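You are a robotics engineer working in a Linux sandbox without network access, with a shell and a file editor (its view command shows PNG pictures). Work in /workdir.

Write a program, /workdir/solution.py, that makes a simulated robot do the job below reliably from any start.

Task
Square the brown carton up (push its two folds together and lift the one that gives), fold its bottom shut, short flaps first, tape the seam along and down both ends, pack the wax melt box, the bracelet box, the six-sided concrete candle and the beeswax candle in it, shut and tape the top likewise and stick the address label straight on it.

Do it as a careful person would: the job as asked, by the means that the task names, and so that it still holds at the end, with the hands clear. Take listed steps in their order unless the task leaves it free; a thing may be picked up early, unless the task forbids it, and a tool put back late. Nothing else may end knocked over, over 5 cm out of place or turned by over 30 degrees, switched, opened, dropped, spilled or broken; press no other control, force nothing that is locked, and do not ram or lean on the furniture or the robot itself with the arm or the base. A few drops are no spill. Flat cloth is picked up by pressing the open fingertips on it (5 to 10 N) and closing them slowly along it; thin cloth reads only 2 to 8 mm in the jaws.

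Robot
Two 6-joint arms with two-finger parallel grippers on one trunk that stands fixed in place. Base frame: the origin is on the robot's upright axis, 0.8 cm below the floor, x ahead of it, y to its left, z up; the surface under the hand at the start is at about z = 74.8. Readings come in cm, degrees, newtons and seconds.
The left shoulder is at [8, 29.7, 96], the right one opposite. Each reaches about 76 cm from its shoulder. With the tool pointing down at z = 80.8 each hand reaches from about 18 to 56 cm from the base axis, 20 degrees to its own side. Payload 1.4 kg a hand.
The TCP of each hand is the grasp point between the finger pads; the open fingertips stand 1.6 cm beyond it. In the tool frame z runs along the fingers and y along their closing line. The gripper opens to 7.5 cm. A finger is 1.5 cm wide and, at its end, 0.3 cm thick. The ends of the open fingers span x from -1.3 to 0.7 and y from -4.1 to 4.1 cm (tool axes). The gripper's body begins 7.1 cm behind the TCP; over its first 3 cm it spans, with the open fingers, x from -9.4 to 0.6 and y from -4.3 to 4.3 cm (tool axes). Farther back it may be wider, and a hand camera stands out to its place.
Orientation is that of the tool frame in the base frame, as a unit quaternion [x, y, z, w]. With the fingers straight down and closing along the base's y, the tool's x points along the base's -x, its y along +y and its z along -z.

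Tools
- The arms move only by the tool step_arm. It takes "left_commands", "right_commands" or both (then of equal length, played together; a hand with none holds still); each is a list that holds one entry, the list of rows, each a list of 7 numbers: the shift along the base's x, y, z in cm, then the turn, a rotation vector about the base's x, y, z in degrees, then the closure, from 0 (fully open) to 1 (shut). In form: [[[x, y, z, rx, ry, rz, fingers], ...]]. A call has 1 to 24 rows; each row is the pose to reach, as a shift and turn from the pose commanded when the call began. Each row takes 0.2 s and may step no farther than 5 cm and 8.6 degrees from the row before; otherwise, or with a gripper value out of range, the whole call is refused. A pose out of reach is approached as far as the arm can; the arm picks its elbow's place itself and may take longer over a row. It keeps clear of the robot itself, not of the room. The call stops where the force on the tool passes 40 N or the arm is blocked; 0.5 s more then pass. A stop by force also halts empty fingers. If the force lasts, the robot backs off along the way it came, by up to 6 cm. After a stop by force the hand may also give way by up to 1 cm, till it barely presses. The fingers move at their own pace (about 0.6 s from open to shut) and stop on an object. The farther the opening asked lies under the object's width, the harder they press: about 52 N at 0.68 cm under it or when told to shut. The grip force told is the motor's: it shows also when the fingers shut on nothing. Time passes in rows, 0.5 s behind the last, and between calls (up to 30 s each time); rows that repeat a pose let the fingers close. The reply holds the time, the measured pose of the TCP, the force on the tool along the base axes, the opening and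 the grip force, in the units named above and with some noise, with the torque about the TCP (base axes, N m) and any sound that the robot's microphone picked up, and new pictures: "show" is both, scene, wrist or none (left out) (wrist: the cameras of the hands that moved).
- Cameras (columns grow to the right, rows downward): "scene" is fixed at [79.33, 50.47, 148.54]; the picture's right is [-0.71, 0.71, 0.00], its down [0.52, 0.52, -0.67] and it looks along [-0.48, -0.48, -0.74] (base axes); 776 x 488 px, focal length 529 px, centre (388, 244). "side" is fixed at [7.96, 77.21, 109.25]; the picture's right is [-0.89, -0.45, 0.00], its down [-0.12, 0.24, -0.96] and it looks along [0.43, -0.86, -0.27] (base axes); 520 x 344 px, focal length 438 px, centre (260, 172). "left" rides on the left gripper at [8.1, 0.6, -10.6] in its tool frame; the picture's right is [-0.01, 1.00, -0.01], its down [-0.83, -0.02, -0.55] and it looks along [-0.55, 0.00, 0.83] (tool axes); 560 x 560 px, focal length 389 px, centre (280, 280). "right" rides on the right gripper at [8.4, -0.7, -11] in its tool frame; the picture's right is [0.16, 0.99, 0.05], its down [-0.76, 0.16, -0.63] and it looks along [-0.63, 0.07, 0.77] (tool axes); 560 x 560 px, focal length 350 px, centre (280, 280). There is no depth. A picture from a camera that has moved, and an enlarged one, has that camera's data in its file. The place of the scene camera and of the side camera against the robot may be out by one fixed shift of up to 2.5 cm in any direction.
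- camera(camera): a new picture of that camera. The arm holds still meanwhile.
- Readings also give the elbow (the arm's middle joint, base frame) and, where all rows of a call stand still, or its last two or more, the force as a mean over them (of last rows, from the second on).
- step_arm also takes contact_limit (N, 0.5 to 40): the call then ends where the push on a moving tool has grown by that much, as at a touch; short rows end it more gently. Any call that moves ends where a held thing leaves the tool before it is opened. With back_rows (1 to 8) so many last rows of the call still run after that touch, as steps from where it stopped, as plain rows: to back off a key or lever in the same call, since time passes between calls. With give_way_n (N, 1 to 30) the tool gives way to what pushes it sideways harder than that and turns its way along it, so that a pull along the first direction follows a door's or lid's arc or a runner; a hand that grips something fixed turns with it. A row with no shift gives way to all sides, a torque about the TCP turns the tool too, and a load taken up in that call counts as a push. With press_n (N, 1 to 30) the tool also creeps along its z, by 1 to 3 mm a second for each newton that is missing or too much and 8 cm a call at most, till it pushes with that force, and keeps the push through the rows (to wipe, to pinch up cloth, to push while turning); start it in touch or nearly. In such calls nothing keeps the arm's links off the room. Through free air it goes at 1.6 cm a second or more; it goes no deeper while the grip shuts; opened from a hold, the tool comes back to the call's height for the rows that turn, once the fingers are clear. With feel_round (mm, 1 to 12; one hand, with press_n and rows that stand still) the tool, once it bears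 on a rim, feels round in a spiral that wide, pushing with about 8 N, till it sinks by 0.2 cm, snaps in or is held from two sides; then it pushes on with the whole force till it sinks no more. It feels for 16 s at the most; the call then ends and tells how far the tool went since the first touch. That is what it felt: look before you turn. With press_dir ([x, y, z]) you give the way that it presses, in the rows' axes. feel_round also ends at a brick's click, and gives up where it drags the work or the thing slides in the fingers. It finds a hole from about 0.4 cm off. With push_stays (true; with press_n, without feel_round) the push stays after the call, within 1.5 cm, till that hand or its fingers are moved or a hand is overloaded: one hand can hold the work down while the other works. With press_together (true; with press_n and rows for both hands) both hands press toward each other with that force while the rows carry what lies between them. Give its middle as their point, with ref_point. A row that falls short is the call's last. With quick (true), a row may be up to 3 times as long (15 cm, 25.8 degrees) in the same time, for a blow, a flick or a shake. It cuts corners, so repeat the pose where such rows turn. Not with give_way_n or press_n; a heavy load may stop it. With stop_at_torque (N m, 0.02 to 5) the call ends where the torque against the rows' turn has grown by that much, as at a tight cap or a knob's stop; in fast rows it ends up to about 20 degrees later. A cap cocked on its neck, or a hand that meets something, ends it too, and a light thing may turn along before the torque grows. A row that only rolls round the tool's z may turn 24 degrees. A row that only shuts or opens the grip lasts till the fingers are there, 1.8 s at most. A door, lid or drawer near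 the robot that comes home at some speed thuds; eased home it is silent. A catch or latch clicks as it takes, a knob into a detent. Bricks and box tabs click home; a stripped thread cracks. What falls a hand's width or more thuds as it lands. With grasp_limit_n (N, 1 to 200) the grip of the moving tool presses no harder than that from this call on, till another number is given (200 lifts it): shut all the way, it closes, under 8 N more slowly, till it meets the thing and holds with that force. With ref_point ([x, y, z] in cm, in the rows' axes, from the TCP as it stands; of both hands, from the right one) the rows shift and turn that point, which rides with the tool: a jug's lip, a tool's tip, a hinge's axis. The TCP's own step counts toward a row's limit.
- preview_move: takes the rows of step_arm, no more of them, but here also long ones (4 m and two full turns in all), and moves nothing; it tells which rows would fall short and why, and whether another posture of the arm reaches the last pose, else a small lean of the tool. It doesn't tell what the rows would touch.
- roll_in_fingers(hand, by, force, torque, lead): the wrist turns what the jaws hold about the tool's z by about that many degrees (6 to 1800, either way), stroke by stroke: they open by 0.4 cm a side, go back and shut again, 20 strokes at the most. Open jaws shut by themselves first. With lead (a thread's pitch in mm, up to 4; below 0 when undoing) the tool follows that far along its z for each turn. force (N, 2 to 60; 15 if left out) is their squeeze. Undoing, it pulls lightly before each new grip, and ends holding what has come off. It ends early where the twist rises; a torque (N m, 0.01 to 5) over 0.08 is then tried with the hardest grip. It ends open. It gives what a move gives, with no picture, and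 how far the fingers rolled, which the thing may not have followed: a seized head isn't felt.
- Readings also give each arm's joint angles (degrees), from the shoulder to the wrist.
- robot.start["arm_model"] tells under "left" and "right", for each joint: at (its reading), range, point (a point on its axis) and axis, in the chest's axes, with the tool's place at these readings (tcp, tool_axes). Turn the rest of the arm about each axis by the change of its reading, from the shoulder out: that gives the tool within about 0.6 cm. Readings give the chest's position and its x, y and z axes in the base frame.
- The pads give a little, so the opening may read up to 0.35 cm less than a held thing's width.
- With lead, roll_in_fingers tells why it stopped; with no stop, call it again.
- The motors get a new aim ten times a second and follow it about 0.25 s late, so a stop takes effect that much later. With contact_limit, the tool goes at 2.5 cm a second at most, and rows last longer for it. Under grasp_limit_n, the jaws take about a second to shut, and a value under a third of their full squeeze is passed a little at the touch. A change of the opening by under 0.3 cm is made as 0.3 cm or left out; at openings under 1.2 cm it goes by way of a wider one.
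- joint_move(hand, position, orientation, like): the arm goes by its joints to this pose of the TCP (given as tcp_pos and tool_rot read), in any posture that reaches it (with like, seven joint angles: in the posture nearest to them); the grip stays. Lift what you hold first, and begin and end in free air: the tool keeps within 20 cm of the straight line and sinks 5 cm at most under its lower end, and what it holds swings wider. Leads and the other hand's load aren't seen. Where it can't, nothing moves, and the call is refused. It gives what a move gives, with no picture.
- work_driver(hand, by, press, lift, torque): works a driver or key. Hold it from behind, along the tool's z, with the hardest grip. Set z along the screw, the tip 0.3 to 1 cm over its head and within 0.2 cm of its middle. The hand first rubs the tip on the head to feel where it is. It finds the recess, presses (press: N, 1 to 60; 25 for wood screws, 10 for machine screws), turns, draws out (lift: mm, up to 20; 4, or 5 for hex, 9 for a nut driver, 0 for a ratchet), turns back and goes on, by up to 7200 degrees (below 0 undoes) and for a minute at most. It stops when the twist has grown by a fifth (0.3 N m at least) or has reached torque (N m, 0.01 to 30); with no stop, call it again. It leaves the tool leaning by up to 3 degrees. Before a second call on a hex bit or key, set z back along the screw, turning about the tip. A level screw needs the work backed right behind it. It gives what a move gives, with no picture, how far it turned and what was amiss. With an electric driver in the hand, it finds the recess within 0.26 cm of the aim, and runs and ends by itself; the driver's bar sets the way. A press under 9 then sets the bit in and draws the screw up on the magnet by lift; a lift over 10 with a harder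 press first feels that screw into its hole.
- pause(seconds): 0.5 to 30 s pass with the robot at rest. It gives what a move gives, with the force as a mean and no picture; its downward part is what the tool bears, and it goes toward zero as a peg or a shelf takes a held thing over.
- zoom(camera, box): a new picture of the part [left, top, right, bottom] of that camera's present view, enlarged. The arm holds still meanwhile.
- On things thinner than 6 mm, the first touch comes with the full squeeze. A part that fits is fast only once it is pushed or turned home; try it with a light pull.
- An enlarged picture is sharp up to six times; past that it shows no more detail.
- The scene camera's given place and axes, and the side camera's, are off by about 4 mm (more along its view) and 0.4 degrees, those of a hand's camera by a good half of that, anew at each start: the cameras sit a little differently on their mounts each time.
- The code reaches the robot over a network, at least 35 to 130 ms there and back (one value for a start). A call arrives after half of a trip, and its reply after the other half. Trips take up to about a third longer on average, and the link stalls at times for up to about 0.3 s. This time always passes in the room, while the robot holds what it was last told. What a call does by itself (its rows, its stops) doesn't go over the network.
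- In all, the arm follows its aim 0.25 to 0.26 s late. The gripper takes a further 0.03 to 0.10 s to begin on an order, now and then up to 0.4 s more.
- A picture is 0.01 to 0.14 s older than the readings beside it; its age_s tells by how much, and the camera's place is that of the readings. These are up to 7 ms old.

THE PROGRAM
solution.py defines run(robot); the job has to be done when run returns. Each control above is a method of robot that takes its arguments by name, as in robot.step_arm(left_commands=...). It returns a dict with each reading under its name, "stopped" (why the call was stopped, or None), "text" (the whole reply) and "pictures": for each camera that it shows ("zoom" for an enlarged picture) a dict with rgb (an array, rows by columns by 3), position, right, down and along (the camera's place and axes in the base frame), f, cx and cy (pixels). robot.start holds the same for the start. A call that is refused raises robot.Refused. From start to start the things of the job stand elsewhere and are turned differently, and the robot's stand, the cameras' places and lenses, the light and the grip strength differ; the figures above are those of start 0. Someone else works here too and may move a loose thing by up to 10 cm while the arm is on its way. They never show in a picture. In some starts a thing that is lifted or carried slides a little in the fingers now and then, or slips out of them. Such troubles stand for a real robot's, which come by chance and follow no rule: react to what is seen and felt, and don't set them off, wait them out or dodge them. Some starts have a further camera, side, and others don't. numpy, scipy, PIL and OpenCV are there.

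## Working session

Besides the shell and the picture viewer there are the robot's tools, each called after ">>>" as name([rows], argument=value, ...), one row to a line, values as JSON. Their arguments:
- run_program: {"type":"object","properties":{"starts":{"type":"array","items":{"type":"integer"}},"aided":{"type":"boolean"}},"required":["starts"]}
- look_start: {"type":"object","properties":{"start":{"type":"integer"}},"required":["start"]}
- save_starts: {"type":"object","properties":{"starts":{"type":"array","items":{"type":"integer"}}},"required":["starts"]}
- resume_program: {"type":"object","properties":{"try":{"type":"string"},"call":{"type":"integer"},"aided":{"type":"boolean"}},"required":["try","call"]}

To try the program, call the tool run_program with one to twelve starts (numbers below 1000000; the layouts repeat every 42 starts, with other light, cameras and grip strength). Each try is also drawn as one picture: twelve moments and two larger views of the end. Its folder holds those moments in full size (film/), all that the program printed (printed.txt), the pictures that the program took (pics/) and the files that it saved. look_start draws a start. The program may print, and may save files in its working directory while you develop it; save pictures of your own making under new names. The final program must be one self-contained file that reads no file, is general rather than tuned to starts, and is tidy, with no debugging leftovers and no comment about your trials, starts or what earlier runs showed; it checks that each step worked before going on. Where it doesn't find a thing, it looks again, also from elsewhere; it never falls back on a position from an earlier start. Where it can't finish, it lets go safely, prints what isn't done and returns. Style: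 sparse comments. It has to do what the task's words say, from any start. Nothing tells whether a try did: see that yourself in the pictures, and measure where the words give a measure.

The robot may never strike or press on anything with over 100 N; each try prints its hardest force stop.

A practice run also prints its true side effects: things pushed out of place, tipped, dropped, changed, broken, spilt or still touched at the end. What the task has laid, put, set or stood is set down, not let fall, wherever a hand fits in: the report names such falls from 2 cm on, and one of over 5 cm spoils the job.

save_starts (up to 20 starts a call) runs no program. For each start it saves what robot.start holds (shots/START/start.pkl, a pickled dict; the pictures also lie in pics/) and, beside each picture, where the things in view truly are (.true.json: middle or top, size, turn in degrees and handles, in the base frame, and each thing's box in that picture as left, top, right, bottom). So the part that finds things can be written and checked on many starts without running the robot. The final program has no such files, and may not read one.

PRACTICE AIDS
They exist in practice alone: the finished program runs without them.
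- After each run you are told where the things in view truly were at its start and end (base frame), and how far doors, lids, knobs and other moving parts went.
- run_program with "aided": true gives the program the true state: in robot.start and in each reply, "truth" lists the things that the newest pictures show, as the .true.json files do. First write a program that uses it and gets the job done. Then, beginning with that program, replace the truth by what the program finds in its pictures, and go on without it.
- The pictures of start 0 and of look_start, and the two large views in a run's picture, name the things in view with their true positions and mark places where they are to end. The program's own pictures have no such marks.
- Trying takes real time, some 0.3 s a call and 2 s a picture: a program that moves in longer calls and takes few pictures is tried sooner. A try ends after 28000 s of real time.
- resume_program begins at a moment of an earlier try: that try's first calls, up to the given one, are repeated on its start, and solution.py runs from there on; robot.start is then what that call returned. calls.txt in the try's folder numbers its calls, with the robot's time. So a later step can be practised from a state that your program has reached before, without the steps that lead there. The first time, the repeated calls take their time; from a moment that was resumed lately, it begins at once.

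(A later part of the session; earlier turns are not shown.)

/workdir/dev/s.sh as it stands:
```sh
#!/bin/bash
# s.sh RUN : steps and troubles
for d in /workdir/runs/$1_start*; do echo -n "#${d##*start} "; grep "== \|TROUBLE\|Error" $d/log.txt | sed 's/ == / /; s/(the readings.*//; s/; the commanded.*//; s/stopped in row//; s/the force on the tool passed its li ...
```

```bash
cd /workdir && ls runs | tail -12 && wc -l src/*.py && cat src/h_tape.py
```

```text
077_start44
078_start44
079_start44
080_start45
080_start47
080_start53
080_start54
080_start57
080_start58
080_start59
080_start60
080_start61
   148 src/a_geo.py
   273 src/b_vis.py
    99 src/c_models.py
   321 src/d_rig.py
   249 src/e_survey.py
   235 src/f_goods.py
   465 src/g_carton.py
   194 src/h_tape.py
   239 src/i_pack.py
   102 src/y_run.py
  2325 total


# ---------------------------------------------------------------- taping and turning over

END = LONG / 2 + BOARD + ROLLER_RADIUS
# Roller along the seam and above the top, the gun's pitch, push outward and downward, the gun's yaw.
TAPE_START = ((END + 2.5, 3, 37), (END + 2.5, -1.2, 45, 0, 0, -8), (END + 1.8, -4.8, 55, 0, 0, -14))
TAPE_FAR_END = ((END + .5, -5, 58, -7, 0, -15), (END + .4, -3.2, 57, -7, 0, -13), (END + .3, -1.5, 55, -7, 0, -9))
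TAPE_FAR_EDGE = ((END, .1, 52, -7, -1, -6), (END - .4, .9, 49, -6, 0, -3), (END - 1.8, 1.2, 46, -4.5, 3))
TAPE_TOP = tuple((x, ROLLER_RADIUS - .3, pitch, -pull, 6) for x, pitch, pull in (
    (8.6, 45, 3.5), (8.6, 45, 1), (5.5, 44, 4.5), (2, 43, 4.5), (-2, 40, 4.5), (-5.5, 35, 4.5), (-9, 31, 4.5), (-9, 31, 1)))
TAPE_NEAR_EDGE = ((-10.3, .9, 30, -3, 4), (-END, .6, 30, -2, 1), (-END - .1, -.4, 30))
TAPE_NEAR_END = ((-END + .3, -.8, 30, 6, 1), (-END + .3, -2.6, 29, 7.5, 2), (-END + .3, -4.5, 28, 7.5, 3))
TAPE_CUT = ((-END + .6, -4.5, 40, 7.5, 2), (-END + .8, -4.5, 50, 7, 2), (-END + .4, -4.5, 58, 6, 3))
TAPE_OFF = ((-15.5, -5, 52),)
PIVOT = vec(-3.5, 0, 1.6 - TALL / 2)


def roll_tape(grasp, top, stages):
    """Aims for the gun's roller on the lengthwise carton."""
    def aim(x, z, pitch, outward=0, down=0, yaw=0):
        G = spin(yaw) @ turn(pitch * Y) @ turn(90 * X)
        return Aim(vec(x, 0, top + z), G @ grasp.R, None, vec(outward, 0, -down), PAD + (ROLLER - grasp.point) @ grasp.R)

    return [aim(*stage) for stage in stages]


class Taper(Folder):
    def taping_site(self, rim):
        sites = self.sites(np.arange(42, 54), np.arange(-7, 4), range(18, 40, 3))
        counter = span_short_flaps(rim, 0, 1.5, 0) if rim < TALL + 2 else back_wall(rim, 2.5)
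        stages = TAPE_START + TAPE_NEAR_EDGE + TAPE_NEAR_END + TAPE_OFF
        aims = {self.left: [push_left_flap(rim, -2, .5), counter, push_left_flap(rim, 5.6, 0, 0, 25)],
                self.right: [pinch_right_flap(rim), push_right_flap(rim, .4, 4.8), hold_right_flap(rim, -4, 1),
                             *roll_tape(grasp_on(self.gun, self.gun.tilt, 0), rim, stages)]}
        cost = norm((sites - vec(47, -2, self.level, 28)) / vec(10, 10, 1, 20), axis=1)
        return self.choose_site(sites, cost, .85 * FOOTPRINT, aims, [self.gun])

    def take_gun(self):
        gun, site = self.gun, self.carton.x
        self.sounds = []
        grasp, = self.pick(gun, lambda: [grasp_on(gun, gun.tilt, 0)])
        self.go(self.right, site, roll_tape(grasp, rim_height(site) + BOARD, TAPE_START)[0], .7)
        gun.grasp = self.in_hand(gun, grasp)

    def run_tape(self):
        """Up the far end, along the seam and down the near end, while the left hand holds the carton."""
        rig, gun, grasp, left, right = self.rig, self.gun, self.gun.grasp, self.left, self.right
        site, rim = self.carton.x, rim_height(self.carton.x)
        hold, track = partial(push_left_flap, rim + .1), site[:4].copy()

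        def roll(stages, face=ZERO, speed=.6):
            """Keeps to the seam, and takes the face that the roller presses on to be where it is felt."""
            rig.heard = ''
            for aim in roll_tape(grasp, rim + BOARD, stages):
                self.play(track, {right: [aim]}, speed, swing=3)
                S = spin(site[3])
                off = (right.point(aim.by) - site[:3]) @ S - aim.point
                shift = (track - site[:4])[:3] @ S * (1 - face) + .8 * off * face - .6 * off * Y
                track[:3] = site[:3] + S @ np.clip(shift, -1.2, 1.2)
                log('roller', *roller_state(self, grasp), shift.round(1))
            return rig.heard

        roll(TAPE_START, speed=1)
        self.play(self.seat, {left: [hold(-2.4, -.5, 18, ahead=2, roll=28)]})
        self.sounds.append(roll(TAPE_FAR_END, X))
        roll(TAPE_FAR_EDGE)
        roll(TAPE_TOP[:2], Z)
        self.play(self.seat, {left: [hold(-2.4, .6, 2, roll=28), hold(-1, 1.5, roll=28)]}, 1.5)
        self.play(site, {left: [hold(5.6, 1.5, 0, 60, -1), hold(5.6, 0, 12, 60, -1)]}, 1.5)
        self.sounds.append(roll(TAPE_TOP[2:], Z))
        self.play(site, {left: [hold(5.6, 1.5, 0, 60, -1), hold(5.6, 1.5, 0, 25, 0), hold(5.6, -.3, 15, 25, 0)]})
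        roll(TAPE_NEAR_EDGE)
        self.sounds.append(roll(TAPE_NEAR_END, X).partition('snap')[0])
        roll(TAPE_CUT)
        roll(TAPE_OFF, speed=1.5)
        self.play(site, {left: [hold(5.6, 2, 0, 25, 0), hold(13, 6, 0, 25, 0)]}, 2)
        self.put(gun, gun.x[:4], grasp)
        log('sounds', self.sounds)

    def tape_has_run(self):
        return sum('rip' in heard and 'snap' not in heard for heard in self.sounds) == 3

    def seam_is_covered(self):
        carton, self.taped = self.carton, True
        carton.x[LEFT_FLAP:FAR_FLAP + 1] = 90
        top = rim_height(carton.x) + BOARD
        strip = partial(upright, [cuboid(-LONG / 2 - BOARD, LONG / 2 + BOARD, -2.4, 2.4, top, top + .01)])
        with suppress(Failed):
            views = self.watch(*self.rig.arms)
            found = fit(strip, carton.x[:4], (1, 1, 0, 3), views)
            log('strip', found.evidence, (found.x[:3] - carton.x[:3]) @ spin(carton.x[3]), found.x[3] - carton.x[3])
            if found.evidence > .35 and norm(found.x[:3] - carton.x[:3]) < 1.8:
                return True
        self.taped = False
        return False

    def tape(self):
        if not self.tape_has_run():
            self.run_tape()
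        if not self.tape_has_run():
            raise Failed('the tape did not run off in one piece')
        if not self.seam_is_covered():
            raise Failed('the tape does not cover the seam')

    def prepare_to_tape_again(self):
        if not (self.sounds and self.seam_is_covered()):
            self.watch(*self.rig.arms)
            self.fold_long_flaps()
        elif self.tape_has_run():
            return
        else:
            self.seat = self.carton.x
            self.go(self.left, self.seat, push_left_flap(rim_height(self.seat), -2.4, 2, roll=28))
        self.take_gun()

    def put_gun_back(self):
        """As near to where it lay at first as the carton allows."""
        def distance(sites):
            return norm(wrap(sites - self.gun_home) / vec(3, 3, 1, 20), axis=-1)

        self.rig.stand_by(self.left)
        if distance(self.gun.x[:4]) > 1:
            sites = self.gun_home + np.stack(grid(range(-12, 13), range(-20, 5), [0], range(-30, 31, 10)), -1)
            room = self.room_for(self.gun, sites, dots(self.neighbours(self.gun)) * (X + Y))
            self.shift(self.gun, sites, np.sqrt(distance(sites)) + 3 * lack(room, 1.5))
        self.rig.stand_by(self.right)

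    def side_grip(self, arm, stages):
        """The closed fingers against a long wall. Only their very ends have grip, so they lean but little."""
        azimuth, dip, roll = grid(range(-44, 45, 4), range(0, 25, 4), range(0, 360, 20))
        z = toward(azimuth - 90 * arm.side) * cos(dip)[:, None] - np.outer(sin(dip), Z)
        R = frame(z, np.cross(z, Z)) @ spin(roll)

        def aims(R):
            return [seen_from_base(site, Aim(vec(x, arm.side * (SHORT / 2 + BOARD + out), height),
                                             turn(arm.side * twist * Y) @ R, 1, -arm.side * push * Y))
                    for site, x, height, twist, out, push in stages]

        lean = norm(arm.side * R[:, 1, :2] + (.05, 0), axis=1)
        best, flaw = self.rig.choose({arm: postures(arm, np.zeros(4), aims(R))}, 15 * np.maximum(lean, .12) ** 2, 2,
                                     opening=0, shape=self.obstacles(self.carton), alone=True)
        log('side', flaw, azimuth[best], dip[best], arm.side * R[best, 1], margin(postures(arm, np.zeros(4), aims(R[best]))).min().round())
        return aims(R[best])

    def carry_by_walls(self, place, legs):
        """Between both hands' fingertips, through legs of stages: site, place along it, height and twist."""
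        carton, arms, squeeze = self.carton, self.rig.arms, (8, 11, 6, 13)[self.rig.attempt]
        first, last = (carton.x[:4].copy(), place[0], place[2], 0), legs[-1][-1]
        legs = [[(*first, 1.5, 0), (*first, 0, 0), (*first, 0, squeeze)],
                *([(*stage, 0, squeeze) for stage in leg] for leg in legs), [(*last, 0, 0), (*last, 3.5, 0)]]
        paths, slacks = {arm: self.side_grip(arm, sum(legs, [(*first, 3.5, 0)])) for arm in arms}, []
        for arm in arms:
            self.go(arm, np.zeros(4), paths[arm].pop(0))

        def snug(aim):
            return aim._replace(point=aim.point + aim.force / squeeze * sum(slacks[:1]) / 2)

        for leg in legs:
            if slacks and slacks[-1] > slacks[0] + .8:
                raise Failed('the carton has slipped from the fingertips')
            self.play(np.zeros(4), {arm: [snug(path.pop(0)) for _ in leg] for arm, path in paths.items()}, .7, rest=3)
            slacks.append(SHORT + 2 * BOARD - norm(self.left.point() - self.right.point()))
            log('slack', slacks[-1].round(2))
        carton.x[:4] = last[0]

    def swing_over(self):
        """Lifts the carton near its open end; twisting the hands against each other lets it swing round."""
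        carton, goal = self.carton, vec(43, 0, self.level, 4)
        if carton.x[4] < 0:
            raise Failed('the carton has rolled the wrong way')
        goal[0] += max(0, 1.5 - self.inset(upright([FOOTPRINT], goal)[0]).min())
        if norm((carton.x[:4] - goal) / vec(5, 4, 9, 7)) > 1:
            middle = tumbled(ZERO, carton.x[4])
            self.carry_by_walls(middle, [[(site, 0, middle[2], 0) for site in np.linspace(carton.x[:4], goal, 4)[1:]]])
        self.carry_by_walls(tumbled(PIVOT, carton.x[4]), [
            [(goal, PIVOT[0], 20, twist) for twist in (0, *(10, -10) * 4, 0)],
            [(goal, *place, 0) for place in ((-7, 19.5), (-3, 17), (1, 15))],
            [(goal, *place, 0) for place in ((2.5, 12), (3.5, 8.9))]])
        carton.x[4] = 180

    def watch_tumbling(self):
        self.watch_angle(0, self.carton.x[4:], (-90, 0, 90, 180))

    def turn_over(self):
        carton = self.carton
        if carton.model is standing_carton:
            carton.model, carton.x, self.taped = tumbling_carton, np.r_[carton.x[:4], 0], False
        if carton.x[4] != 180:
            self.swing_over()
            self.watch_tumbling()
        if carton.x[4] != 180:
            raise Failed('the carton does not swing over')
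        carton.model, carton.x = standing_carton, np.r_[carton.x[:4], 90, 0, 0, 0, 0, 90]
```

```bash
cd /workdir && cat dev/l.sh dev/f.sh dev/s2.sh; dev/s2.sh 080 | cut -c1-220 | head -70
```

```text
#!/bin/bash
# l.sh RUN START FROMSTEP [TOSTEP] [width]
awk "/== $3 /{p=1} /== ${4:-99} /{p=0} p" /workdir/runs/$1_start$2/log.txt | grep -v "^  File\|^    \|^$\|Traceback" | sed 's/  */ /g; s/\[ /[/g; s/ \]/]/g; s/, /,/g' | cut -c1-${5:-210}
#!/bin/bash
# f.sh RUN START FROMCALL TOCALL [width]: compact log between calls
awk -v a=$3 -v b=$4 '$1+0>=a && $1+0<=b' /workdir/runs/$1_start$2/log.txt | grep -v "look:\|stand_by\|^  File\|^    " | sed 's/  */ /g; s/\[ /[/g; s/ \]/]/g; s/, /,/g; s/ [0-9]*s / /; s/ w0.00//g; s/ t9[01] w[-0-9]*\/[-0-9]*//; s/(the readings.*//' | sed "${6:-s/x/x/}" | cut -c1-${5:-170}
#!/bin/bash
/workdir/dev/s.sh $1 | sed 's/ [0-9]*:[0-9]*@[0-9]*s\( [0-9]*:[0-9]*@[0-9]*s\)*\( [0-9]*:[0-9]*@[0-9]*s\)/\2/g; s/!!TROUBLE *//g'
#45 10:328@652s [366 714s the wax melt box is out of reach] [380 743s the wax melt box is not in the fingers] 13:540@1047s [548 1062s 6 (right hand): the held thing left the tool] 14:563@1083s [602 1159s the tape did not
#47 17:594@1222s 
#53 17:582@1128s 
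#54 17:588@1169s 
#57 10:285@594s [382 763s the concrete candle is out of reach] 17:625@1252s 
#58 1:41@75s [75 129s 6 (left hand): the held thing left the tool] 6:223@437s [232 453s 8 (right hand): the held thing left the tool] [242 465s the tape gun is not in the fingers] 7:256@487s [295 563s the tape did not ru
#59 5:161@316s [200 406s the long flaps are not shut] [219 444s the long flaps are not shut] 8:297@591s [315 642s the carton does not swing over] 10:366@753s [427 860s the concrete candle is not in the fingers] 17:653@13
#60 17:603@1211s 
#61 8:271@516s [290 570s the carton does not swing over] 17:605@1206s 
```

```bash
cd /workdir && dev/f.sh 080 45 540 606 200; cat src/f_goods.py
```

```text
540 == 13 take_gun
543 see tape gun 0.64 [48.04 -48.02 77.93 284.74 0. 0. 1.] ERR(old)[-0.2 -0.1 0.1] -0
544 pick:1190 R[44.6 -43.6 81.3] F[-1 -1 -2] w5.04 m16 C[43.5,5.7,80.4] y35 B90,-,-,90 T90,90,89,90 
545 see tape gun 0.62 [48.14 -47.74 77.93 284.64 0. 0. 1.] ERR[-0.1 0.2 0.1] -0
545 see tape gun 0.62 [48.11 -47.89 77.93 284.67 0. 0. 1.] ERR[-0.1 0. 0.1] -0
546 pick:1194 R[44.9 -43.5 76.1] F[1 0 3] w5.04 m39 C[43.5,5.7,80.4] y35 B90,-,-,90 T90,90,89,90 
547 take:1163 R[44.9 -43.5 76.2] F[-2 0 3] w2.18 m39 C[43.5,5.7,80.4] y35 B90,-,-,90 T90,90,89,90 
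548 pick:1197 !!STOP stopped in row 6 (right hand): the held thing left the tool; the commanded pose is now the measured one R[46.1 -44.3 83.] F[1 0 0] m41 C[43.5,5.7,80.4] y35 B90,-,-,90 T90,90,85,85
548 !!TROUBLE stopped in row 6 (right hand): the held thing left the tool; the commanded pose is now the measured one
549 release:1174 R[46.1 -44.3 83.] F[0 -1 0] w4.00 m42 C[43.5,5.7,80.4] y35 B90,-,-,90 T90,90,85,85 
553 see tape gun 0.64 [47.24 -47.98 77.93 288.93 0. 0. 1.] ERR[-0.1 0.1 0.1] -0
554 pick:1190 R[43.8 -43.7 81.7] F[0 1 2] w5.01 m35 C[43.5,5.7,80.4] y35 B90,-,-,90 T90,90,85,85 
555 see tape gun 0.6 [47.17 -48.06 77.93 289.01 0. 0. 1.] ERR[-0.1 0. 0.1] 0
555 see tape gun 0.62 [47.21 -48.04 77.93 289.02 0. 0. 1.] ERR[-0.1 0.1 0.1] 0
556 pick:1194 R[43.8 -43.9 76.1] F[0 1 3] w5.01 m32 C[43.5,5.7,80.4] y35 B90,-,-,90 T90,90,85,85 
557 take:1163 R[43.7 -43.9 76.1] F[1 1 6] w2.18 m32 C[43.5,5.7,80.4] y35 B90,-,-,90 T90,90,84,84 
558 pick:1197 R[44.1 -43.8 82.] F[2 0 -8] w2.18 m36 C[43.5,5.7,80.4] y35 B90,-,-,90 T90,90,84,84 
560 take_gun:1833 R[48.1 1.5 103.5] F[-12 -2 -6] w2.18 m25 C[43.5,5.7,80.4] y35 B90,-,-,90 T90,90,84,84 
562 inhand tape gun 0.61 [0.5 -0. 0.2 -0.3 -1.8 0.1] ERR[-0.1 0. 0.2] -32
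563 == 14 tape
564 roll:1846 R[47.7 1.4 103.8] F[-7 -2 -5] w2.18 m23 C[43.5,5.7,80.4] y35 B90,-,-,90 T90,90,84,84 
564 roller [15. -0.8 3.4] 36 true [14.7 -0.5 3.3] 37 -1 89 f [1 2 -1] [0. 0.5 0.]
565 roll:1846 R[48. 4.5 101.4] F[9 2 -3] w2.18 m31 C[43.5,5.7,80.4] y35 B90,-,-,90 T90,90,84,84 
565 roller [14.5 0.6 -0.9] 45 true [14.2 0.6 -1.1] 46 -7 91 f [1 1 -2] [-0. 0.1 0.]
566 roll:1846 R[50.2 6.2 100.1] F[-12 -4 -6] w2.18 m23 C[43.5,5.7,80.4] y35 B90,-,-,90 T90,90,84,84 
566 roller [14.4 0.2 -3.8] 53 true [14.3 0.1 -4.] 54 -12 91 f [1 1 -3] [0. 0. 0.]
567 run_tape:1855 L[47.7 -3.5 86.9] F[2 -4 2] m21 C[43.5,5.7,80.4] y35 B90,-,-,90 T90,90,85,85 
568 roll:1846 R[49.9 5.8 99.8] F[-4 0 -4] w2.18 m18 C[43.5,5.7,80.4] y35 B90,-,-,90 T90,90,85,86 rip
568 roller [12.2 0.3 -4.8] 58 true [12.6 0.4 -4.7] 58 -12 91 f [-6 0 -1] [-0.3 -0.1 0.]
569 roll:1846 R[49.7 5.1 100.9] F[0 4 -8] w2.18 m21 C[43.4,5.7,80.4] y34 B90,-,-,90 T90,90,86,86 rip
569 roller [11.8 -0.4 -3.7] 58 true [12.7 0.3 -3.7] 57 -10 92 f [-7 0 1] [-0.5 0.1 0.]
570 roll:1846 R[49. 4.2 102.2] F[7 5 -6] w2.18 m28 C[43.4,5.7,80.4] y34 B90,-,-,90 T90,90,86,86 rip
570 roller [11.6 -0.4 -2.] 56 true [12.5 0.3 -1.9] 55 -7 91 f [-8 1 1] [-0.6 0.3 0.]
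571 roll:1846 R[47.6 3.3 104.] F[14 5 -1] w2.18 m29 C[43.4,5.7,80.4] y34 B90,-,-,90 T90,90,86,86 
571 roller [11.1 0.5 0.1] 53 true [11.8 1.1 0.1] 52 -1 93 f [-6 0 0] [-0.6 0. 0.]
572 roll:1846 R[47.2 1.9 103.7] F[14 6 -3] w2.18 m27 C[43.4,5.7,80.4] y34 B90,-,-,90 T90,90,86,86 
572 roller [11.1 -0.3 0.4] 50 true [11.9 0.4 0.4] 49 0 91 f [-7 0 2] [-0.6 0.2 0.]
573 roll:1846 R[44.9 0.2 103.8] F[10 1 2] w2.18 m27 gap1.0 C[43.4,5.7,80.4] y34 B90,-,-,90 T90,90,90,90 rip
573 roller [8.9 0.6 0.8] 48 true [9.6 0.8 1.1] 47 5 93 f [-4 0 -3] [-0.6 -0.2 0.]
574 roll:1846 R[43.5 -1.2 103.3] F[8 1 6] w2.18 m29 gap-0.5 C[43.4,5.7,80.4] y34 B90,-,-,90 T90,90,90,90 rip
574 roller [7.4 0.5 0.6] 46 true [8.1 0.8 1.] 45 6 94 f [-3 -1 -6] [-0.6 -0.5 -0.2]
575 roll:1846 R[43.7 -1.4 103.3] F[-8 1 1] w2.18 m29 gap-0.2 C[43.4,5.7,80.4] y34 B90,-,-,90 T90,90,90,90 
575 roller [7.6 0.2 0.7] 46 true [8.1 0.8 1.] 45 6 94 f [-1 -1 -6] [-0.6 -0.6 -0.2]
576 run_tape:1859 L[49.1 -5.3 91.2] F[2 -6 -13] m19 gap-2.5 C[43.8,5.5,80.4] y33 B90,-,-,90 T90,90,90,90 
577 run_tape:1860 L[44. 2.8 89.4] F[0 1 2] m18 gap2.0 C[43.8,5.5,80.4] y33 B90,-,90,- T90,90,90,90 
578 roll:1846 R[40.8 -3.4 103.1] F[6 2 5] w2.18 m28 gap0.7 C[43.8,5.5,80.4] y33 B90,-,90,- T90,90,90,90 rip
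578 roller [4.1 0.5 0.5] 46 true [4.8 1.4 1.] 44 8 95 f [-5 -2 -5] [-0.6 -0.9 -0.3]
579 roll:1846 R[37.7 -5.8 103.] F[6 2 6] w2.18 m28 gap0.1 C[43.8,5.5,80.4] y33 B90,-,90,- T90,90,90,90 
579 roller [0.4 0.5 0.5] 45 true [1.1 1.2 1.] 43 9 95 f [-4 -2 -6] [-0.6 -1.2 -0.3]
580 roll:1846 R[34.1 -8.8 102.3] F[6 0 5] w2.18 m26 gap0.9 C[43.8,5.5,80.4] y33 B90,-,90,- T90,90,90,90 snap,rip
580 roller [-3.3 -0.1 0.5] 41 true [-2.6 0.4 1.] 40 7 95 f [-4 -2 -6] [-0.6 -1.1 -0.3]
581 roll:1846 R[30.3 -11.5 101.1] F[5 0 4] w2.18 m23 C[43.8,5.5,80.4] y33 B90,-,90,- T90,90,90,90 rip,rip
581 roller [-6.7 -0.2 0.5] 36 true [-5.8 0.3 1.1] 34 6 94 f [-5 -2 -5] [-0.6 -1. -0.3]
582 roll:1846 R[26.8 -13.9 99.9] F[4 0 4] w2.18 m22 C[43.8,5.5,80.4] y33 B90,-,90,- T90,90,90,90 rip
582 roller [-9.9 -0.5 0.5] 32 true [-9.1 -0. 1.] 30 5 93 f [-6 -2 -5] [-0.6 -0.7 -0.3]
583 roll:1846 R[26.5 -13.8 99.8] F[1 -2 2] w2.18 m20 C[43.8,5.5,80.4] y33 B90,-,90,- T90,90,90,90 
583 roller [-9.9 -0.2 0.6] 31 true [-9.2 0.2 0.9] 30 5 92 f [2 0 -8] [-0.6 -0.6 -0.3]
584 run_tape:1862 L[45.7 2.8 90.9] F[1 0 0] m21 C[43.8,5.5,80.4] y33 B-,-,90,- T90,90,90,90 
585 roll:1846 R[25.5 -14.5 99.6] F[4 -1 0] w2.18 m19 C[43.8,5.5,80.4] y33 B-,-,90,- T90,90,90,90 
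585 roller [-10.9 -0.3 0.7] 30 true [-10.3 0.2 0.9] 29 5 92 f [-5 -2 -3] [-0.6 -0.4 -0.3]
586 roll:1846 R[23.6 -15.5 98.8] F[5 -2 -5] w2.18 m16 C[43.8,5.5,80.4] y33 B-,-,90,- T90,90,90,90 
586 roller [-13.7 -0.2 -1.] 33 true [-13.5 0.4 -1.2] 33 5 91 f [-2 0 1] [-0.6 -0.2 -0.3]
587 roll:1846 R[23.7 -15.5 97.9] F[0 1 -2] w2.18 m14 C[43.8,5.5,80.4] y33 B-,-,90,- T90,90,90,90 
587 roller [-13.1 -0.5 -1.3] 31 true [-12.8 0.2 -1.4] 31 4 90 f [3 2 -1] [-0.6 0.1 -0.3]
588 roll:1846 R[24.7 -15.1 97.6] F[-6 1 -4] w2.18 m11 C[44.5,6.0,80.4] y33 B-,-,90,- T90,90,90,90 
588 roller [-11. -1. -0.] 26 true [-11.7 0. -0.3] 26 4 88 f [7 3 -3] [0.6 0.6 -0.3]
589 roll:1846 R[25.5 -13.8 96.2] F[-1 -4 -1] w2.18 m11 C[46.5,7.6,80.4] y32 B90,-,90,- T90,90,90,90 
589 roller [-8.6 -0.4 0.] 21 true [-11.8 0. -0.2] 21 4 87 f [4 2 -3] [2.5 0.9 -0.3]
590 roll:1846 R[25.6 -13.6 93.4] F[-2 -1 -2] w2.18 m10 C[46.6,7.7,80.4] y32 B90,-,90,- T90,90,90,90 rip
590 roller [-8.8 -0.4 -3.2] 23 true [-12. 0.2 -3.5] 23 4 87 f [6 3 -4] [2.4 1.1 -0.3]
591 roll:1846 R[28.4 -11.4 96.8] F[-3 -1 -8] w2.18 m18 gap2.5 C[48.0,8.6,80.4] y32 B90,-,90,- T90,90,90,90 
591 roller [-7. -0.2 -2.3] 31 true [-12. 0.3 -2.6] 32 4 87 f [2 1 -1] [1.2 1.2 -0.3]
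592 roll:1846 R[30.9 -9.4 98.9] F[-8 1 -6] w2.18 m23 gap-0.1 C[48.7,9.1,80.4] y32 B90,-,90,- T90,90,90,90 
592 roller [-6.1 -0.1 -2.4] 41 true [-12. 0.3 -2.7] 41 4 88 f [2 1 -2] [1.2 1.2 -0.3]
593 roll:1846 R[32.7 -8.2 99.9] F[-7 0 -6] w2.18 m28 gap-1.1 C[48.7,9.1,80.4] y32 B90,-,90,- T90,90,90,90 
593 roller [-6. -0.4 -3.1] 48 true [-12. 0. -3.4] 49 3 88 f [0 1 -2] [1.2 1.4 -0.3]
594 roll:1846 R[26.7 -11.9 98.] F[6 0 -4] w2.18 m25 C[48.7,9.1,80.4] y32 B90,-,90,- T90,90,90,90 snap
594 roller [-14.4 0.4 -5.7] 53 true [-20.4 0.3 -6.1] 53 4 90 f [0 2 0] [1.2 1. -0.3]
595 run_tape:1867 L[43.8 7.1 99.3] F[5 -4 3] m42 C[48.7,9.1,80.4] y32 B90,-,90,- T90,90,90,90 
597 put:1226 R[44.1 -43.3 81.1] F[-6 -1 -2] w2.18 m12 C[48.7,9.1,80.4] y32 B90,-,90,- T90,90,90,90 
599 inhand tape gun 0.58 [0.1 -0.1 -0.1 -0.1 0.4 -1.2] ERR[-0.2 0.1 0.6] -18
600 put:1228 R[44. -43.8 76.7] F[-1 0 1] w2.18 m32 C[48.7,9.1,80.4] y32 B90,-,90,- T90,90,90,90 
601 release:1174 R[44.7 -44.1 76.9] F[4 0 0] w4.98 m32 C[48.7,9.1,80.4] y32 B90,-,90,- T90,90,90,90 
602 put:1230 R[43.8 -43.6 81.4] F[0 -1 -4] w4.98 m35 C[48.7,9.1,80.4] y32 B90,-,90,- T90,90,90,90 
602 sounds ['ripriprip','ripsnap,riprip,riprip','rip']
602 !!TROUBLE the tape did not run off in one piece
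603 withdraw:2258 R[43.2 -41.6 89.3] F[0 -1 -4] w4.98 m34 C[48.7,9.1,80.4] y32 B90,-,90,- T90,90,90,90 


# ---------------------------------------------------------------- handling

PAD = vec(-.3, 0, 1)
Aim = namedtuple('Aim', 'point R grip force by', defaults=(None, ZERO, TIP))


def closure(opening):
    return float(np.clip(1 - opening / 7.5, 0, 1))


def seen_from_base(site, aim):
    """An aim that is given at a site (x, y, z and yaw), or at many sites."""
    S = spin(site[..., 3])
    return aim._replace(point=site[..., :3] + dot(S, aim.point[..., None, :]), R=S @ aim.R, force=S @ aim.force)


def postures(arm, sites, aims):
    aims = [seen_from_base(sites, aim) for aim in aims]
    return np.stack([arm.joints(aim.point, aim.R, aim.by) for aim in aims], -2)


def above(aim, height, back=0.):
    return aim._replace(point=aim.point + height * Z - back * aim.R[..., 2], force=ZERO)


def grasp_on(item, tilt, roll, cant=0., along=0.):
    cant, along = (vec(value)[..., None] * toward(roll) for value in (cant, along))
    return Aim(item.hold + along, turn(cant) @ leaning(tilt, roll, roll), by=PAD)


def one_of(aims, index):
    return aims._replace(point=aims.point[index], R=aims.R[index])


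def rolled(grasp, angle):
    return grasp._replace(point=grasp.point @ turn(-angle * X), R=turn(angle * X) @ grasp.R)


def dots(shape):
    """Points round the solids' ends."""
    return np.vstack([np.linspace(solid, np.roll(solid, 1, 1), 5).reshape(-1, 3) for solid in shape])


class Handler(Bench):
    """Picks things up and sets them down."""

    def orders(self, arm, site, aims):
        orders = [arm.to(*seen_from_base(site, aim)) for aim in aims]
        self.rig.make_way(arm, orders)
        return orders

    def go(self, arm, site, aim, pace=1.):
        self.rig.travel(arm, *self.orders(arm, site, [aim]), pace)

    def play(self, site, paths, speed=1., **options):
        self.rig.move({arm: self.orders(arm, site, aims) for arm, aims in paths.items()}, speed, **options)

    def settle(self, arm, site, aim, tolerance=.2):
        """Makes up for the arm's lag, and returns the site as it then has to be ordered."""
        wanted, site = seen_from_base(site, aim).point, site[:4].copy()
        for _ in range(3):
            lag = wanted - arm.point(aim.by)
            if norm(lag) < tolerance:
                break
            site[:3] += .8 * np.clip(lag, -1, 1)
            self.play(site, {arm: [aim]})
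        return site

    def take(self, arm, thing, widths, force, weight=0.):
        opened = arm.order.grip
        self.rig.grip(arm, 1, force)
        if not widths[0] < arm.width < widths[1]:
            self.rig.grip(arm, opened)
            raise Failed(f'the {thing.name} is not in the fingers')
        arm.carry(thing.shape, weight)
        thing.held = arm

    def release(self, thing, site, opening):
        arm, thing.held, thing.upset = thing.held, None, False
        thing.x[:4] = site[:4]
        arm.let_go()
        self.rig.grip(arm, closure(opening))

    def arm_for(self, item):
        return self.left if item.side > 0 else self.right

    def pick(self, item, plan):
        """Lifts the item by the grasp that the plan returns first."""
        arm, planned = self.arm_for(item), None
        for _ in range(8):
            views = self.find(arm, item)
            hidden = planned is not None and norm(item.x[:2] - planned[:2]) < .7
            chosen, planned = plan(), item.x
            if chosen is None:
                planned = None
                continue
            grasp = chosen[0]
            self.go(arm, item.x, above(grasp, 5.5)._replace(grip=closure(max(item.span + 2, 5))))
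            views.append(self.rig.view(arm))
            if hidden or self.recognise(item, views[-1:]) and norm(item.x[:2] - planned[:2]) < 1:
                self.recognise(item, views)
                self.play(item.x, {arm: [above(grasp, 3.5), grasp]}, contact_limit=22)
                self.take(arm, item, item.span + vec(-.7, .6), item.squeeze, item.weight)
                item.grasp = grasp
                self.play(item.x, {arm: [above(grasp, 6)]}, 1.5)
                return chosen
        raise Failed(f'the {item.name} could not be picked up')

    def in_hand(self, item, grasp):
        """The grasp as the hand's camera shows it, since things slide in the fingers."""
        arm = item.held
        views = [self.rig.view(arm)] + ([self.rig.scene(arm.point(), 20)] if item is self.gun else [])
        R = arm.pose()[1] @ grasp.R.T
        origin = arm.point(PAD) - R @ grasp.point
        sliding = frame(Z, grasp.R[:, 1])

        def model(x):
            return placed(item.model(np.r_[np.zeros(5), item.x[5:]]), *(R @ part for part in slid(x)))

        def slid(x):
            S = turn(sliding @ x[3:])
            return origin @ R + sliding @ x[:3] + grasp.point - S @ grasp.point, S

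        guesses = [vec(0, 0, 0, 0, pitch, 0) for pitch in (0, -12, 12)]
        found = best_fit(model, guesses, (.6, .15, .6, 1, 5, 1), views, window=.7, slack=.3)
        log('inhand', item.name, round(found.evidence, 2), found.x.round(1), miss(item, np.r_[R @ slid(found.x)[0], 0, 0, 0, item.x[6]]))
        if found.evidence < .4:
            return grasp
        shift, S = slid(found.x)
        return grasp._replace(point=(grasp.point + origin @ R - shift) @ S, R=S.T @ grasp.R)

    def put(self, item, site, grasp):
        arm = item.held
        self.go(arm, site, above(grasp, 5), .7)
        grasp = self.in_hand(item, grasp)
        self.play(site, {arm: [above(grasp, .1)]})
        self.release(item, site, max(item.span + 2, 5))
        self.play(site, {arm: [above(grasp, 5.5)]}, 2)

    def room_for(self, item, sites, zone):
        """The gap between the item, at each of the sites, and those points of the zone that are low enough."""
        low = zone[zone[:, 2] < self.level + item.height + 1, :2]
        centres = seen_from_base(sites[..., None, :], Aim(item.discs, np.eye(3))).point[..., :2]
        return (KDTree(low).query(centres)[0] - item.discs[:, 2]).min(-1)

    def awkward(self, item, sites):
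        """How hard it is to take the item from the sites in the grasp that the work with it needs."""
        roll = np.arange(0, 360, max(item.period, 60))
        flaws = lack(margin(postures(self.arm_for(item), sites, [grasp_on(item, item.tilt, r) for r in roll])), 15)
        return np.minimum(flaws.min(-1), 3 + 9 * (item is self.gun)) + np.minimum(flaws, 3).mean(-1) / 5

    def card_behind(self, item):
        """The instruction card's room, cut back as far as the item shows it to be free."""
        ahead = toward(self.table[3])
        return placed(self.fixed[1:], max(0, ((corners(item.shape) - self.table[:3]) @ ahead).max() - 41) * ahead, np.eye(3))

    def neighbours(self, item):
        return self.screens(item, self.carton) if self.carton.model is lying_carton else self.screens(item)

    def plan_shift(self, item, sites, price, lying=0):
        """A grasp, the grasp as it sets the item down (upright if it can), and its pose at the best of the sites."""
        arm, others = self.arm_for(item), self.neighbours(item)
        centres = seen_from_base(sites[:, None], Aim(item.discs, np.eye(3))).point
        price = (price + 2 * lack(self.room_for(item, sites, dots(others) * (X + Y)), 5)
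                 + 4 * lack((self.inset(centres) - item.discs[:, 2]).min(1), 2))
        handy = np.argsort(price + self.rig.random.uniform(0, .8, len(price)))[:400]
        roll, tilt, cant = grid(range(0, 360, item.period), range(max(-15, item.tilt - 33), 56, 5),
                                (-10, 0, 10) if item.period == 180 else [0])
        if item.x[5]:
            roll, tilt, cant = grid((-90, 90), range(-135, 136, 5), [0])
            others += self.fixed[:1]
        up = rolled(grasp_on(item, tilt, roll, cant), item.x[5])
        q = postures(arm, item.x, [up, above(up, 6)])
        cost = ((tilt - item.tilt + lying * sin(roll)) / 50) ** 2 + abs(cant) / 10
        easy = np.argsort(cost + lack(margin(q).min(1), 10) + lack(self.rig.gap(arm, q, 7, others).min(1), 1))[:12]
        k, g = (values.astype(int) for values in grid(handy, easy))
        down = rolled(grasp_on(item, tilt[g], roll[g]), lying)
        q = np.concatenate([q[g], postures(arm, sites[k], [down, above(down, 5.5)])], 1)
        cost = cost[g] + price[k] + norm(q[:, 0] - q[:, 2], axis=1) / 300
        best, flaw = self.rig.choose({arm: q}, cost, 1, opening=7, shape=others + self.card_behind(item))
        log('shift', item.name, sites[k[best]], 'flaw %.1f price %.1f' % (flaw, price[k[best]]), margin(q[best]).round(), tilt[g[best]], cant[g[best]])
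        if flaw > 2.5 and item.x[5] > lying:
            radial = abs(sin(sites[:, 3] - heading(sites[:, :3] - shoulder(1))))
            return self.plan_shift(item, sites + vec(0, 0, item.width / 2, 0), price + 3 * radial, 90)
        if flaw > 2.5 and item is not self.gun and not lying:
            return self.coax(item, sites[handy[0]])
        return one_of(up, g[best]), one_of(down, best), np.r_[sites[k[best]], 0, lying, item.x[6]]

    def shift(self, item, sites, price):
        _, item.grasp, item.x = self.pick(item, lambda: self.plan_shift(item, sites, price))
        self.put(item, item.x, item.grasp)

    def set_aside(self, item, zone):
        """Moves the item to a handy place outside the zone."""
        sites = np.stack(grid(range(22, 68, 2), item.side * np.arange(10, 70, 2), [self.level + item.foot], range(0, 360, 15)), -1)
        self.shift(item, sites, 2 * lack(self.room_for(item, sites, zone), 3) + self.awkward(item, sites) / 2)

    def work_zone(self):
        points = np.stack(grid(range(28, 65), range(-20, 19), [self.level]), -1)
        return points[norm(points - self.on_table(46, -1), 3, axis=1) < 18]

    def restage(self, good):
        good.restaged = True
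        self.set_aside(good, np.vstack([self.work_zone(), dots(self.carton.shape) * (X + Y)]))

    def coax(self, good, site):
        """Draws a good that can't be gripped where it lies toward the site with a fingertip."""
        arm, length, width = self.left, good.length, good.width
        toward_site = unit((site - good.x[:4])[:3])
        for other in self.goods:
            in_the_way = norm((good.x[:3] + 4 * toward_site - other.x[:3])[:2]) < (length + other.length) / 2 + 1
            if other is not good and in_the_way and other.packed is None and not other.restaged:
                return self.restage(other)
        way, offset, tilt, direction, roll = grid(range(0, 360, min(good.period, 90)), (-.25, 0, .25), range(0, 61, 10),
                                                  range(-60, 61, 20), range(-90, 91, 30))
        outward, behind = (heading(line) - good.x[3] for line in (good.x[:3] - shoulder(1), -toward_site))
        ends = (way % 180 == 0) & (good.period > 60)
        if good.period <= 60:
            way = way + 90
        side = toward(way + 90) * (offset * np.where(ends, width, length))[:, None]
        touch = toward(way) * np.where(ends, length, width)[:, None] / 2 + side + 1.3 * Z
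        R = leaning(tilt, outward + direction, outward + direction + roll)
        aims = [Aim(touch + toward(way) * out + up * Z, R, 1) for out, up in ((3.2, 4), (3.2, 0), (-2.5, 0), (-1.5, 5))]
        turning = (good.period > 60) * ~ends * offset * np.sign(sin(2 * outward))
        cost = 4 * (1 - cos(way - behind)) + (tilt / 60) ** 2 + (roll / 90) ** 2 + abs(offset) - 4 * turning
        best, flaw = self.rig.choose({arm: postures(arm, good.x, aims)}, cost, 1, opening=0,
                                     shape=self.neighbours(good) + self.fixed[:1] + self.card_behind(good))
        log('coax', flaw, way[best], offset[best], tilt[best], direction[best], roll[best], outward)
        if flaw > 3:
            raise Failed(f'the {good.name} is out of reach')
        aims = [one_of(aim, best) for aim in aims]
        self.go(arm, good.x, aims[0])
        self.play(good.x, {arm: aims[1:]}, .7)
```

```bash
cd /workdir && grep -h "sounds\|strip\|inhand tape\|TROUBLE" runs/080_start45/log.txt | cut -c1-170; echo; grep -h "sounds" runs/080_start*/log.txt runs/07[0-9]_start*/log.txt | cut -c1-120 | awk '{$1="";$2="";print}' | sort | uniq -c | sort -rn | head -40; ls runs/080_start45 runs/080_start45/film
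```

```text
82 144s inhand tape gun 0.59 [ 0.  -0.1  0.1 -0.2 -0.9 -0.4] ERR[-0.2  0.1  0.6] -16
231 458s inhand tape gun 0.52 [ 0.3 -0.1  0.2  0.1 -1.7 -0.1] ERR[-0.1  0.1  0.2] -28
268 528s inhand tape gun 0.58 [-0.3  0.1 -0.3  0.   3.9 -0.6] ERR[-0.2  0.3 -0. ] -16
271 532s sounds ['riprip', 'ripripripriprip', 'ripriprip']
276 537s strip 0.7365014971505844 [-0.02 -0.1   0.  ] -0.1217237126160029
366 714s !!TROUBLE the wax melt box is out of reach
380 743s !!TROUBLE the wax melt box is not in the fingers
548 1062s !!TROUBLE stopped in row 6 (right hand): the held thing left the tool; the commanded pose is now the measured one
562 1082s inhand tape gun 0.61 [ 0.5 -0.   0.2 -0.3 -1.8  0.1] ERR[-0.1  0.   0.2] -32
599 1154s inhand tape gun 0.58 [ 0.1 -0.1 -0.1 -0.1  0.4 -1.2] ERR[-0.2  0.1  0.6] -18
602 1159s sounds ['ripriprip', 'ripsnap, riprip, riprip', 'rip']
602 1159s !!TROUBLE the tape did not run off in one piece
608 1165s strip 0.5780392156862745 [-0.08 -0.22  0.  ] 0.21317967149614248
622 1191s inhand tape gun 0.52 [ 0.1 -0.1  0.4 -0.1 -1.6  0.2] ERR[-0.1 -0.2  0.4] -29
658 1263s inhand tape gun 0.59 [-0.   0.   0.   0.3  2.1 -0.5] ERR[-0.2  0.1  0.6] -20
661 1268s sounds ['riprip', 'ripsnap', 'rip']
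661 1268s !!TROUBLE the tape did not run off in one piece
667 1274s strip 0.5812569130216189 [-0.16 -0.23  0.  ] 0.08056972878953061
681 1301s inhand tape gun 0.33 [-0.1 -0.  -0.8  0.1 -8.2 -0.7] ERR[-0.8  0.1  0.4] -29
717 1372s inhand tape gun 0.52 [ 0.2 -0.1  0.1  0.5 -0.5 -0.4] ERR[-0.2 -0.   0.5] -20
720 1376s sounds ['riprip', 'ripsnaprip', 'rip']
720 1376s !!TROUBLE the tape did not run off in one piece
725 1382s strip 0.5700020214271276 [-0.14 -0.21  0.  ] 0.062318363494348716
739 1407s inhand tape gun 0.44 [-0.1 -0.1  0.3  0.1 -0.3 -0.7] ERR[-0.5 -0.4  0.4] -28
775 1476s inhand tape gun 0.6 [ 0.4 -0.  -0.   0.1  0.5 -0.3] ERR[-0.2  0.1  0.5] -19
778 1481s sounds ['riprip', 'ripsnap', '']
778 1481s !!TROUBLE the tape did not run off in one piece
784 1488s strip 0.5922800533826096 [ 0.1  -0.25  0.  ] -0.27558109859004887
798 1516s inhand tape gun 0.51 [ 0.  -0.1  0.2  0.1 -1.1 -0.2] ERR[-0.2 -0.2  0.3] -26
834 1586s inhand tape gun 0.56 [-0.   0.  -0.2  0.2  1.7 -0.2] ERR[-0.2 -0.   0.6] -19
837 1591s sounds ['ripriprip', 'ripsnaprip', 'rip']
837 1591s !!TROUBLE the tape did not run off in one piece
842 1596s strip 0.57436830402264 [ 0.04 -0.32  0.  ] -0.1682770378913716
856 1621s inhand tape gun 0.54 [ 0.  -0.2  0.4 -0.2 -1.  -0.1] ERR[-0.4 -0.3  0.4] -21
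892 1694s inhand tape gun 0.52 [-0.   0.1 -0.3  0.1  2.3 -0.3] ERR[-0.2  0.1  0.1] -18
895 1698s sounds ['riprip', 'snap', 'rip']
895 1698s !!TROUBLE the tape did not run off in one piece

     14   sounds ['riprip', 'ripripripriprip', 'ripriprip']
      9   sounds ['riprip', 'ripripriprip, riprip', 'ripriprip']
      7   sounds ['ripriprip', 'ripripripriprip', 'ripriprip, ']
      4   sounds ['rip', 'ripripripriprip', 'ripriprip']
      3   sounds ['riprip', 'ripripripriprip', 'ripriprip, ']
      3   sounds ['riprip', 'ripripriprip, riprip', 'ripriprip, ']
      3   sounds ['riprip', 'ripripriprip, riprip', 'riprip']
      2   sounds ['ripriprip', 'ripripriprip, riprip', 'ripriprip, ']
      2   sounds ['riprip', 'ripripripriprip', 'riprip']
      2   sounds ['riprip', 'ripriprip, ripripriprip', 'ripriprip, ']
      2   sounds ['rip', 'ripripriprip, riprip', 'ripriprip']
      1   sounds ['ripriprip', 'ripsnaprip', 'rip']
      1   sounds ['ripriprip', 'ripsnap, riprip, riprip', 'rip']
      1   sounds ['ripriprip', 'ripripripriprip, rip', 'ripriprip, ']
      1   sounds ['ripriprip', 'ripripriprip, ripriprip', 'ripriprip, ']
      1   sounds ['ripriprip', 'ripripriprip, riprip', 'ripriprip']
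      1   sounds ['ripriprip', 'ripriprip, ripriprip', 'ripriprip, ']
      1   sounds ['ripriprip', 'ripriprip, riprip, riprip', 'rip']
      1   sounds ['ripriprip', 'riprip, ripripriprip', 'ripriprip, ']
      1   sounds ['riprip', 'snap', 'rip']
      1   sounds ['riprip', 'ripsnaprip', 'rip']
      1   sounds ['riprip', 'ripsnap', 'rip']
      1   sounds ['riprip', 'ripsnap', '']
      1   sounds ['riprip', 'ripripripripriprip', 'ripriprip, ']
      1   sounds ['riprip', 'ripripripripriprip', 'ripriprip']
      1   sounds ['riprip', 'ripriprip, ripriprip', 'ripriprip, ']
      1   sounds ['riprip', 'riprip, ripripriprip', 'ripriprip, ']
      1   sounds ['riprip', 'riprip, ripriprip, ripriprip', 'ripriprip, ']
      1   sounds ['riprip', 'riprip, ripriprip, riprip', 'ripriprip, ']
      1   sounds ['rip', 'ripripriprip, ripriprip', 'ripriprip']
      1   sounds ['rip', 'ripripriprip, riprip, rip', 'ripriprip']
      1   sounds ['rip', 'ripripriprip, riprip', 'ripriprip, ']
      1   sounds ['rip', 'ripriprip, riprip, ripriprip', 'ripriprip']
      1   sounds ['rip', 'ripriprip, riprip, riprip', 'riprip']
      1   sounds ['rip', 'riprip, ripripripriprip', 'ripriprip']
      1   sounds ['rip', 'riprip, ripripriprip', 'ripriprip']
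      1   sounds ['rip', '', '']
runs/080_start45:
calls.txt
ck_10_328_652.20_38.39.pkl
ck_11_480_902.60_44.29.pkl
ck_12_497_939.90_40.55.pkl
ck_13_540_1047.00_46.22.pkl
ck_14_563_1082.90_46.62.pkl
ck_1_43_81.60_26.89.pkl
ck_2_86_150.20_27.27.pkl
ck_3_151_280.80_40.14.pkl
ck_4_162_309.10_27.22.pkl
ck_5_179_346.40_37.09.pkl
ck_6_219_436.20_45.97.pkl
ck_7_232_459.30_45.97.pkl
ck_8_277_538.20_40.47.pkl
ck_9_297_593.20_37.82.pkl
film
film.png
log.txt
pics
printed.txt
rec.pkl
solution.py
start.pkl

runs/080_start45/film:
00_0s.png
01_59s.png
02_105s.png
03_180s.png
04_283s.png
05_406s.png
06_627s.png
07_818s.png
08_1007s.png
09_1241s.png
10_1452s.png
11_1704s.png
```

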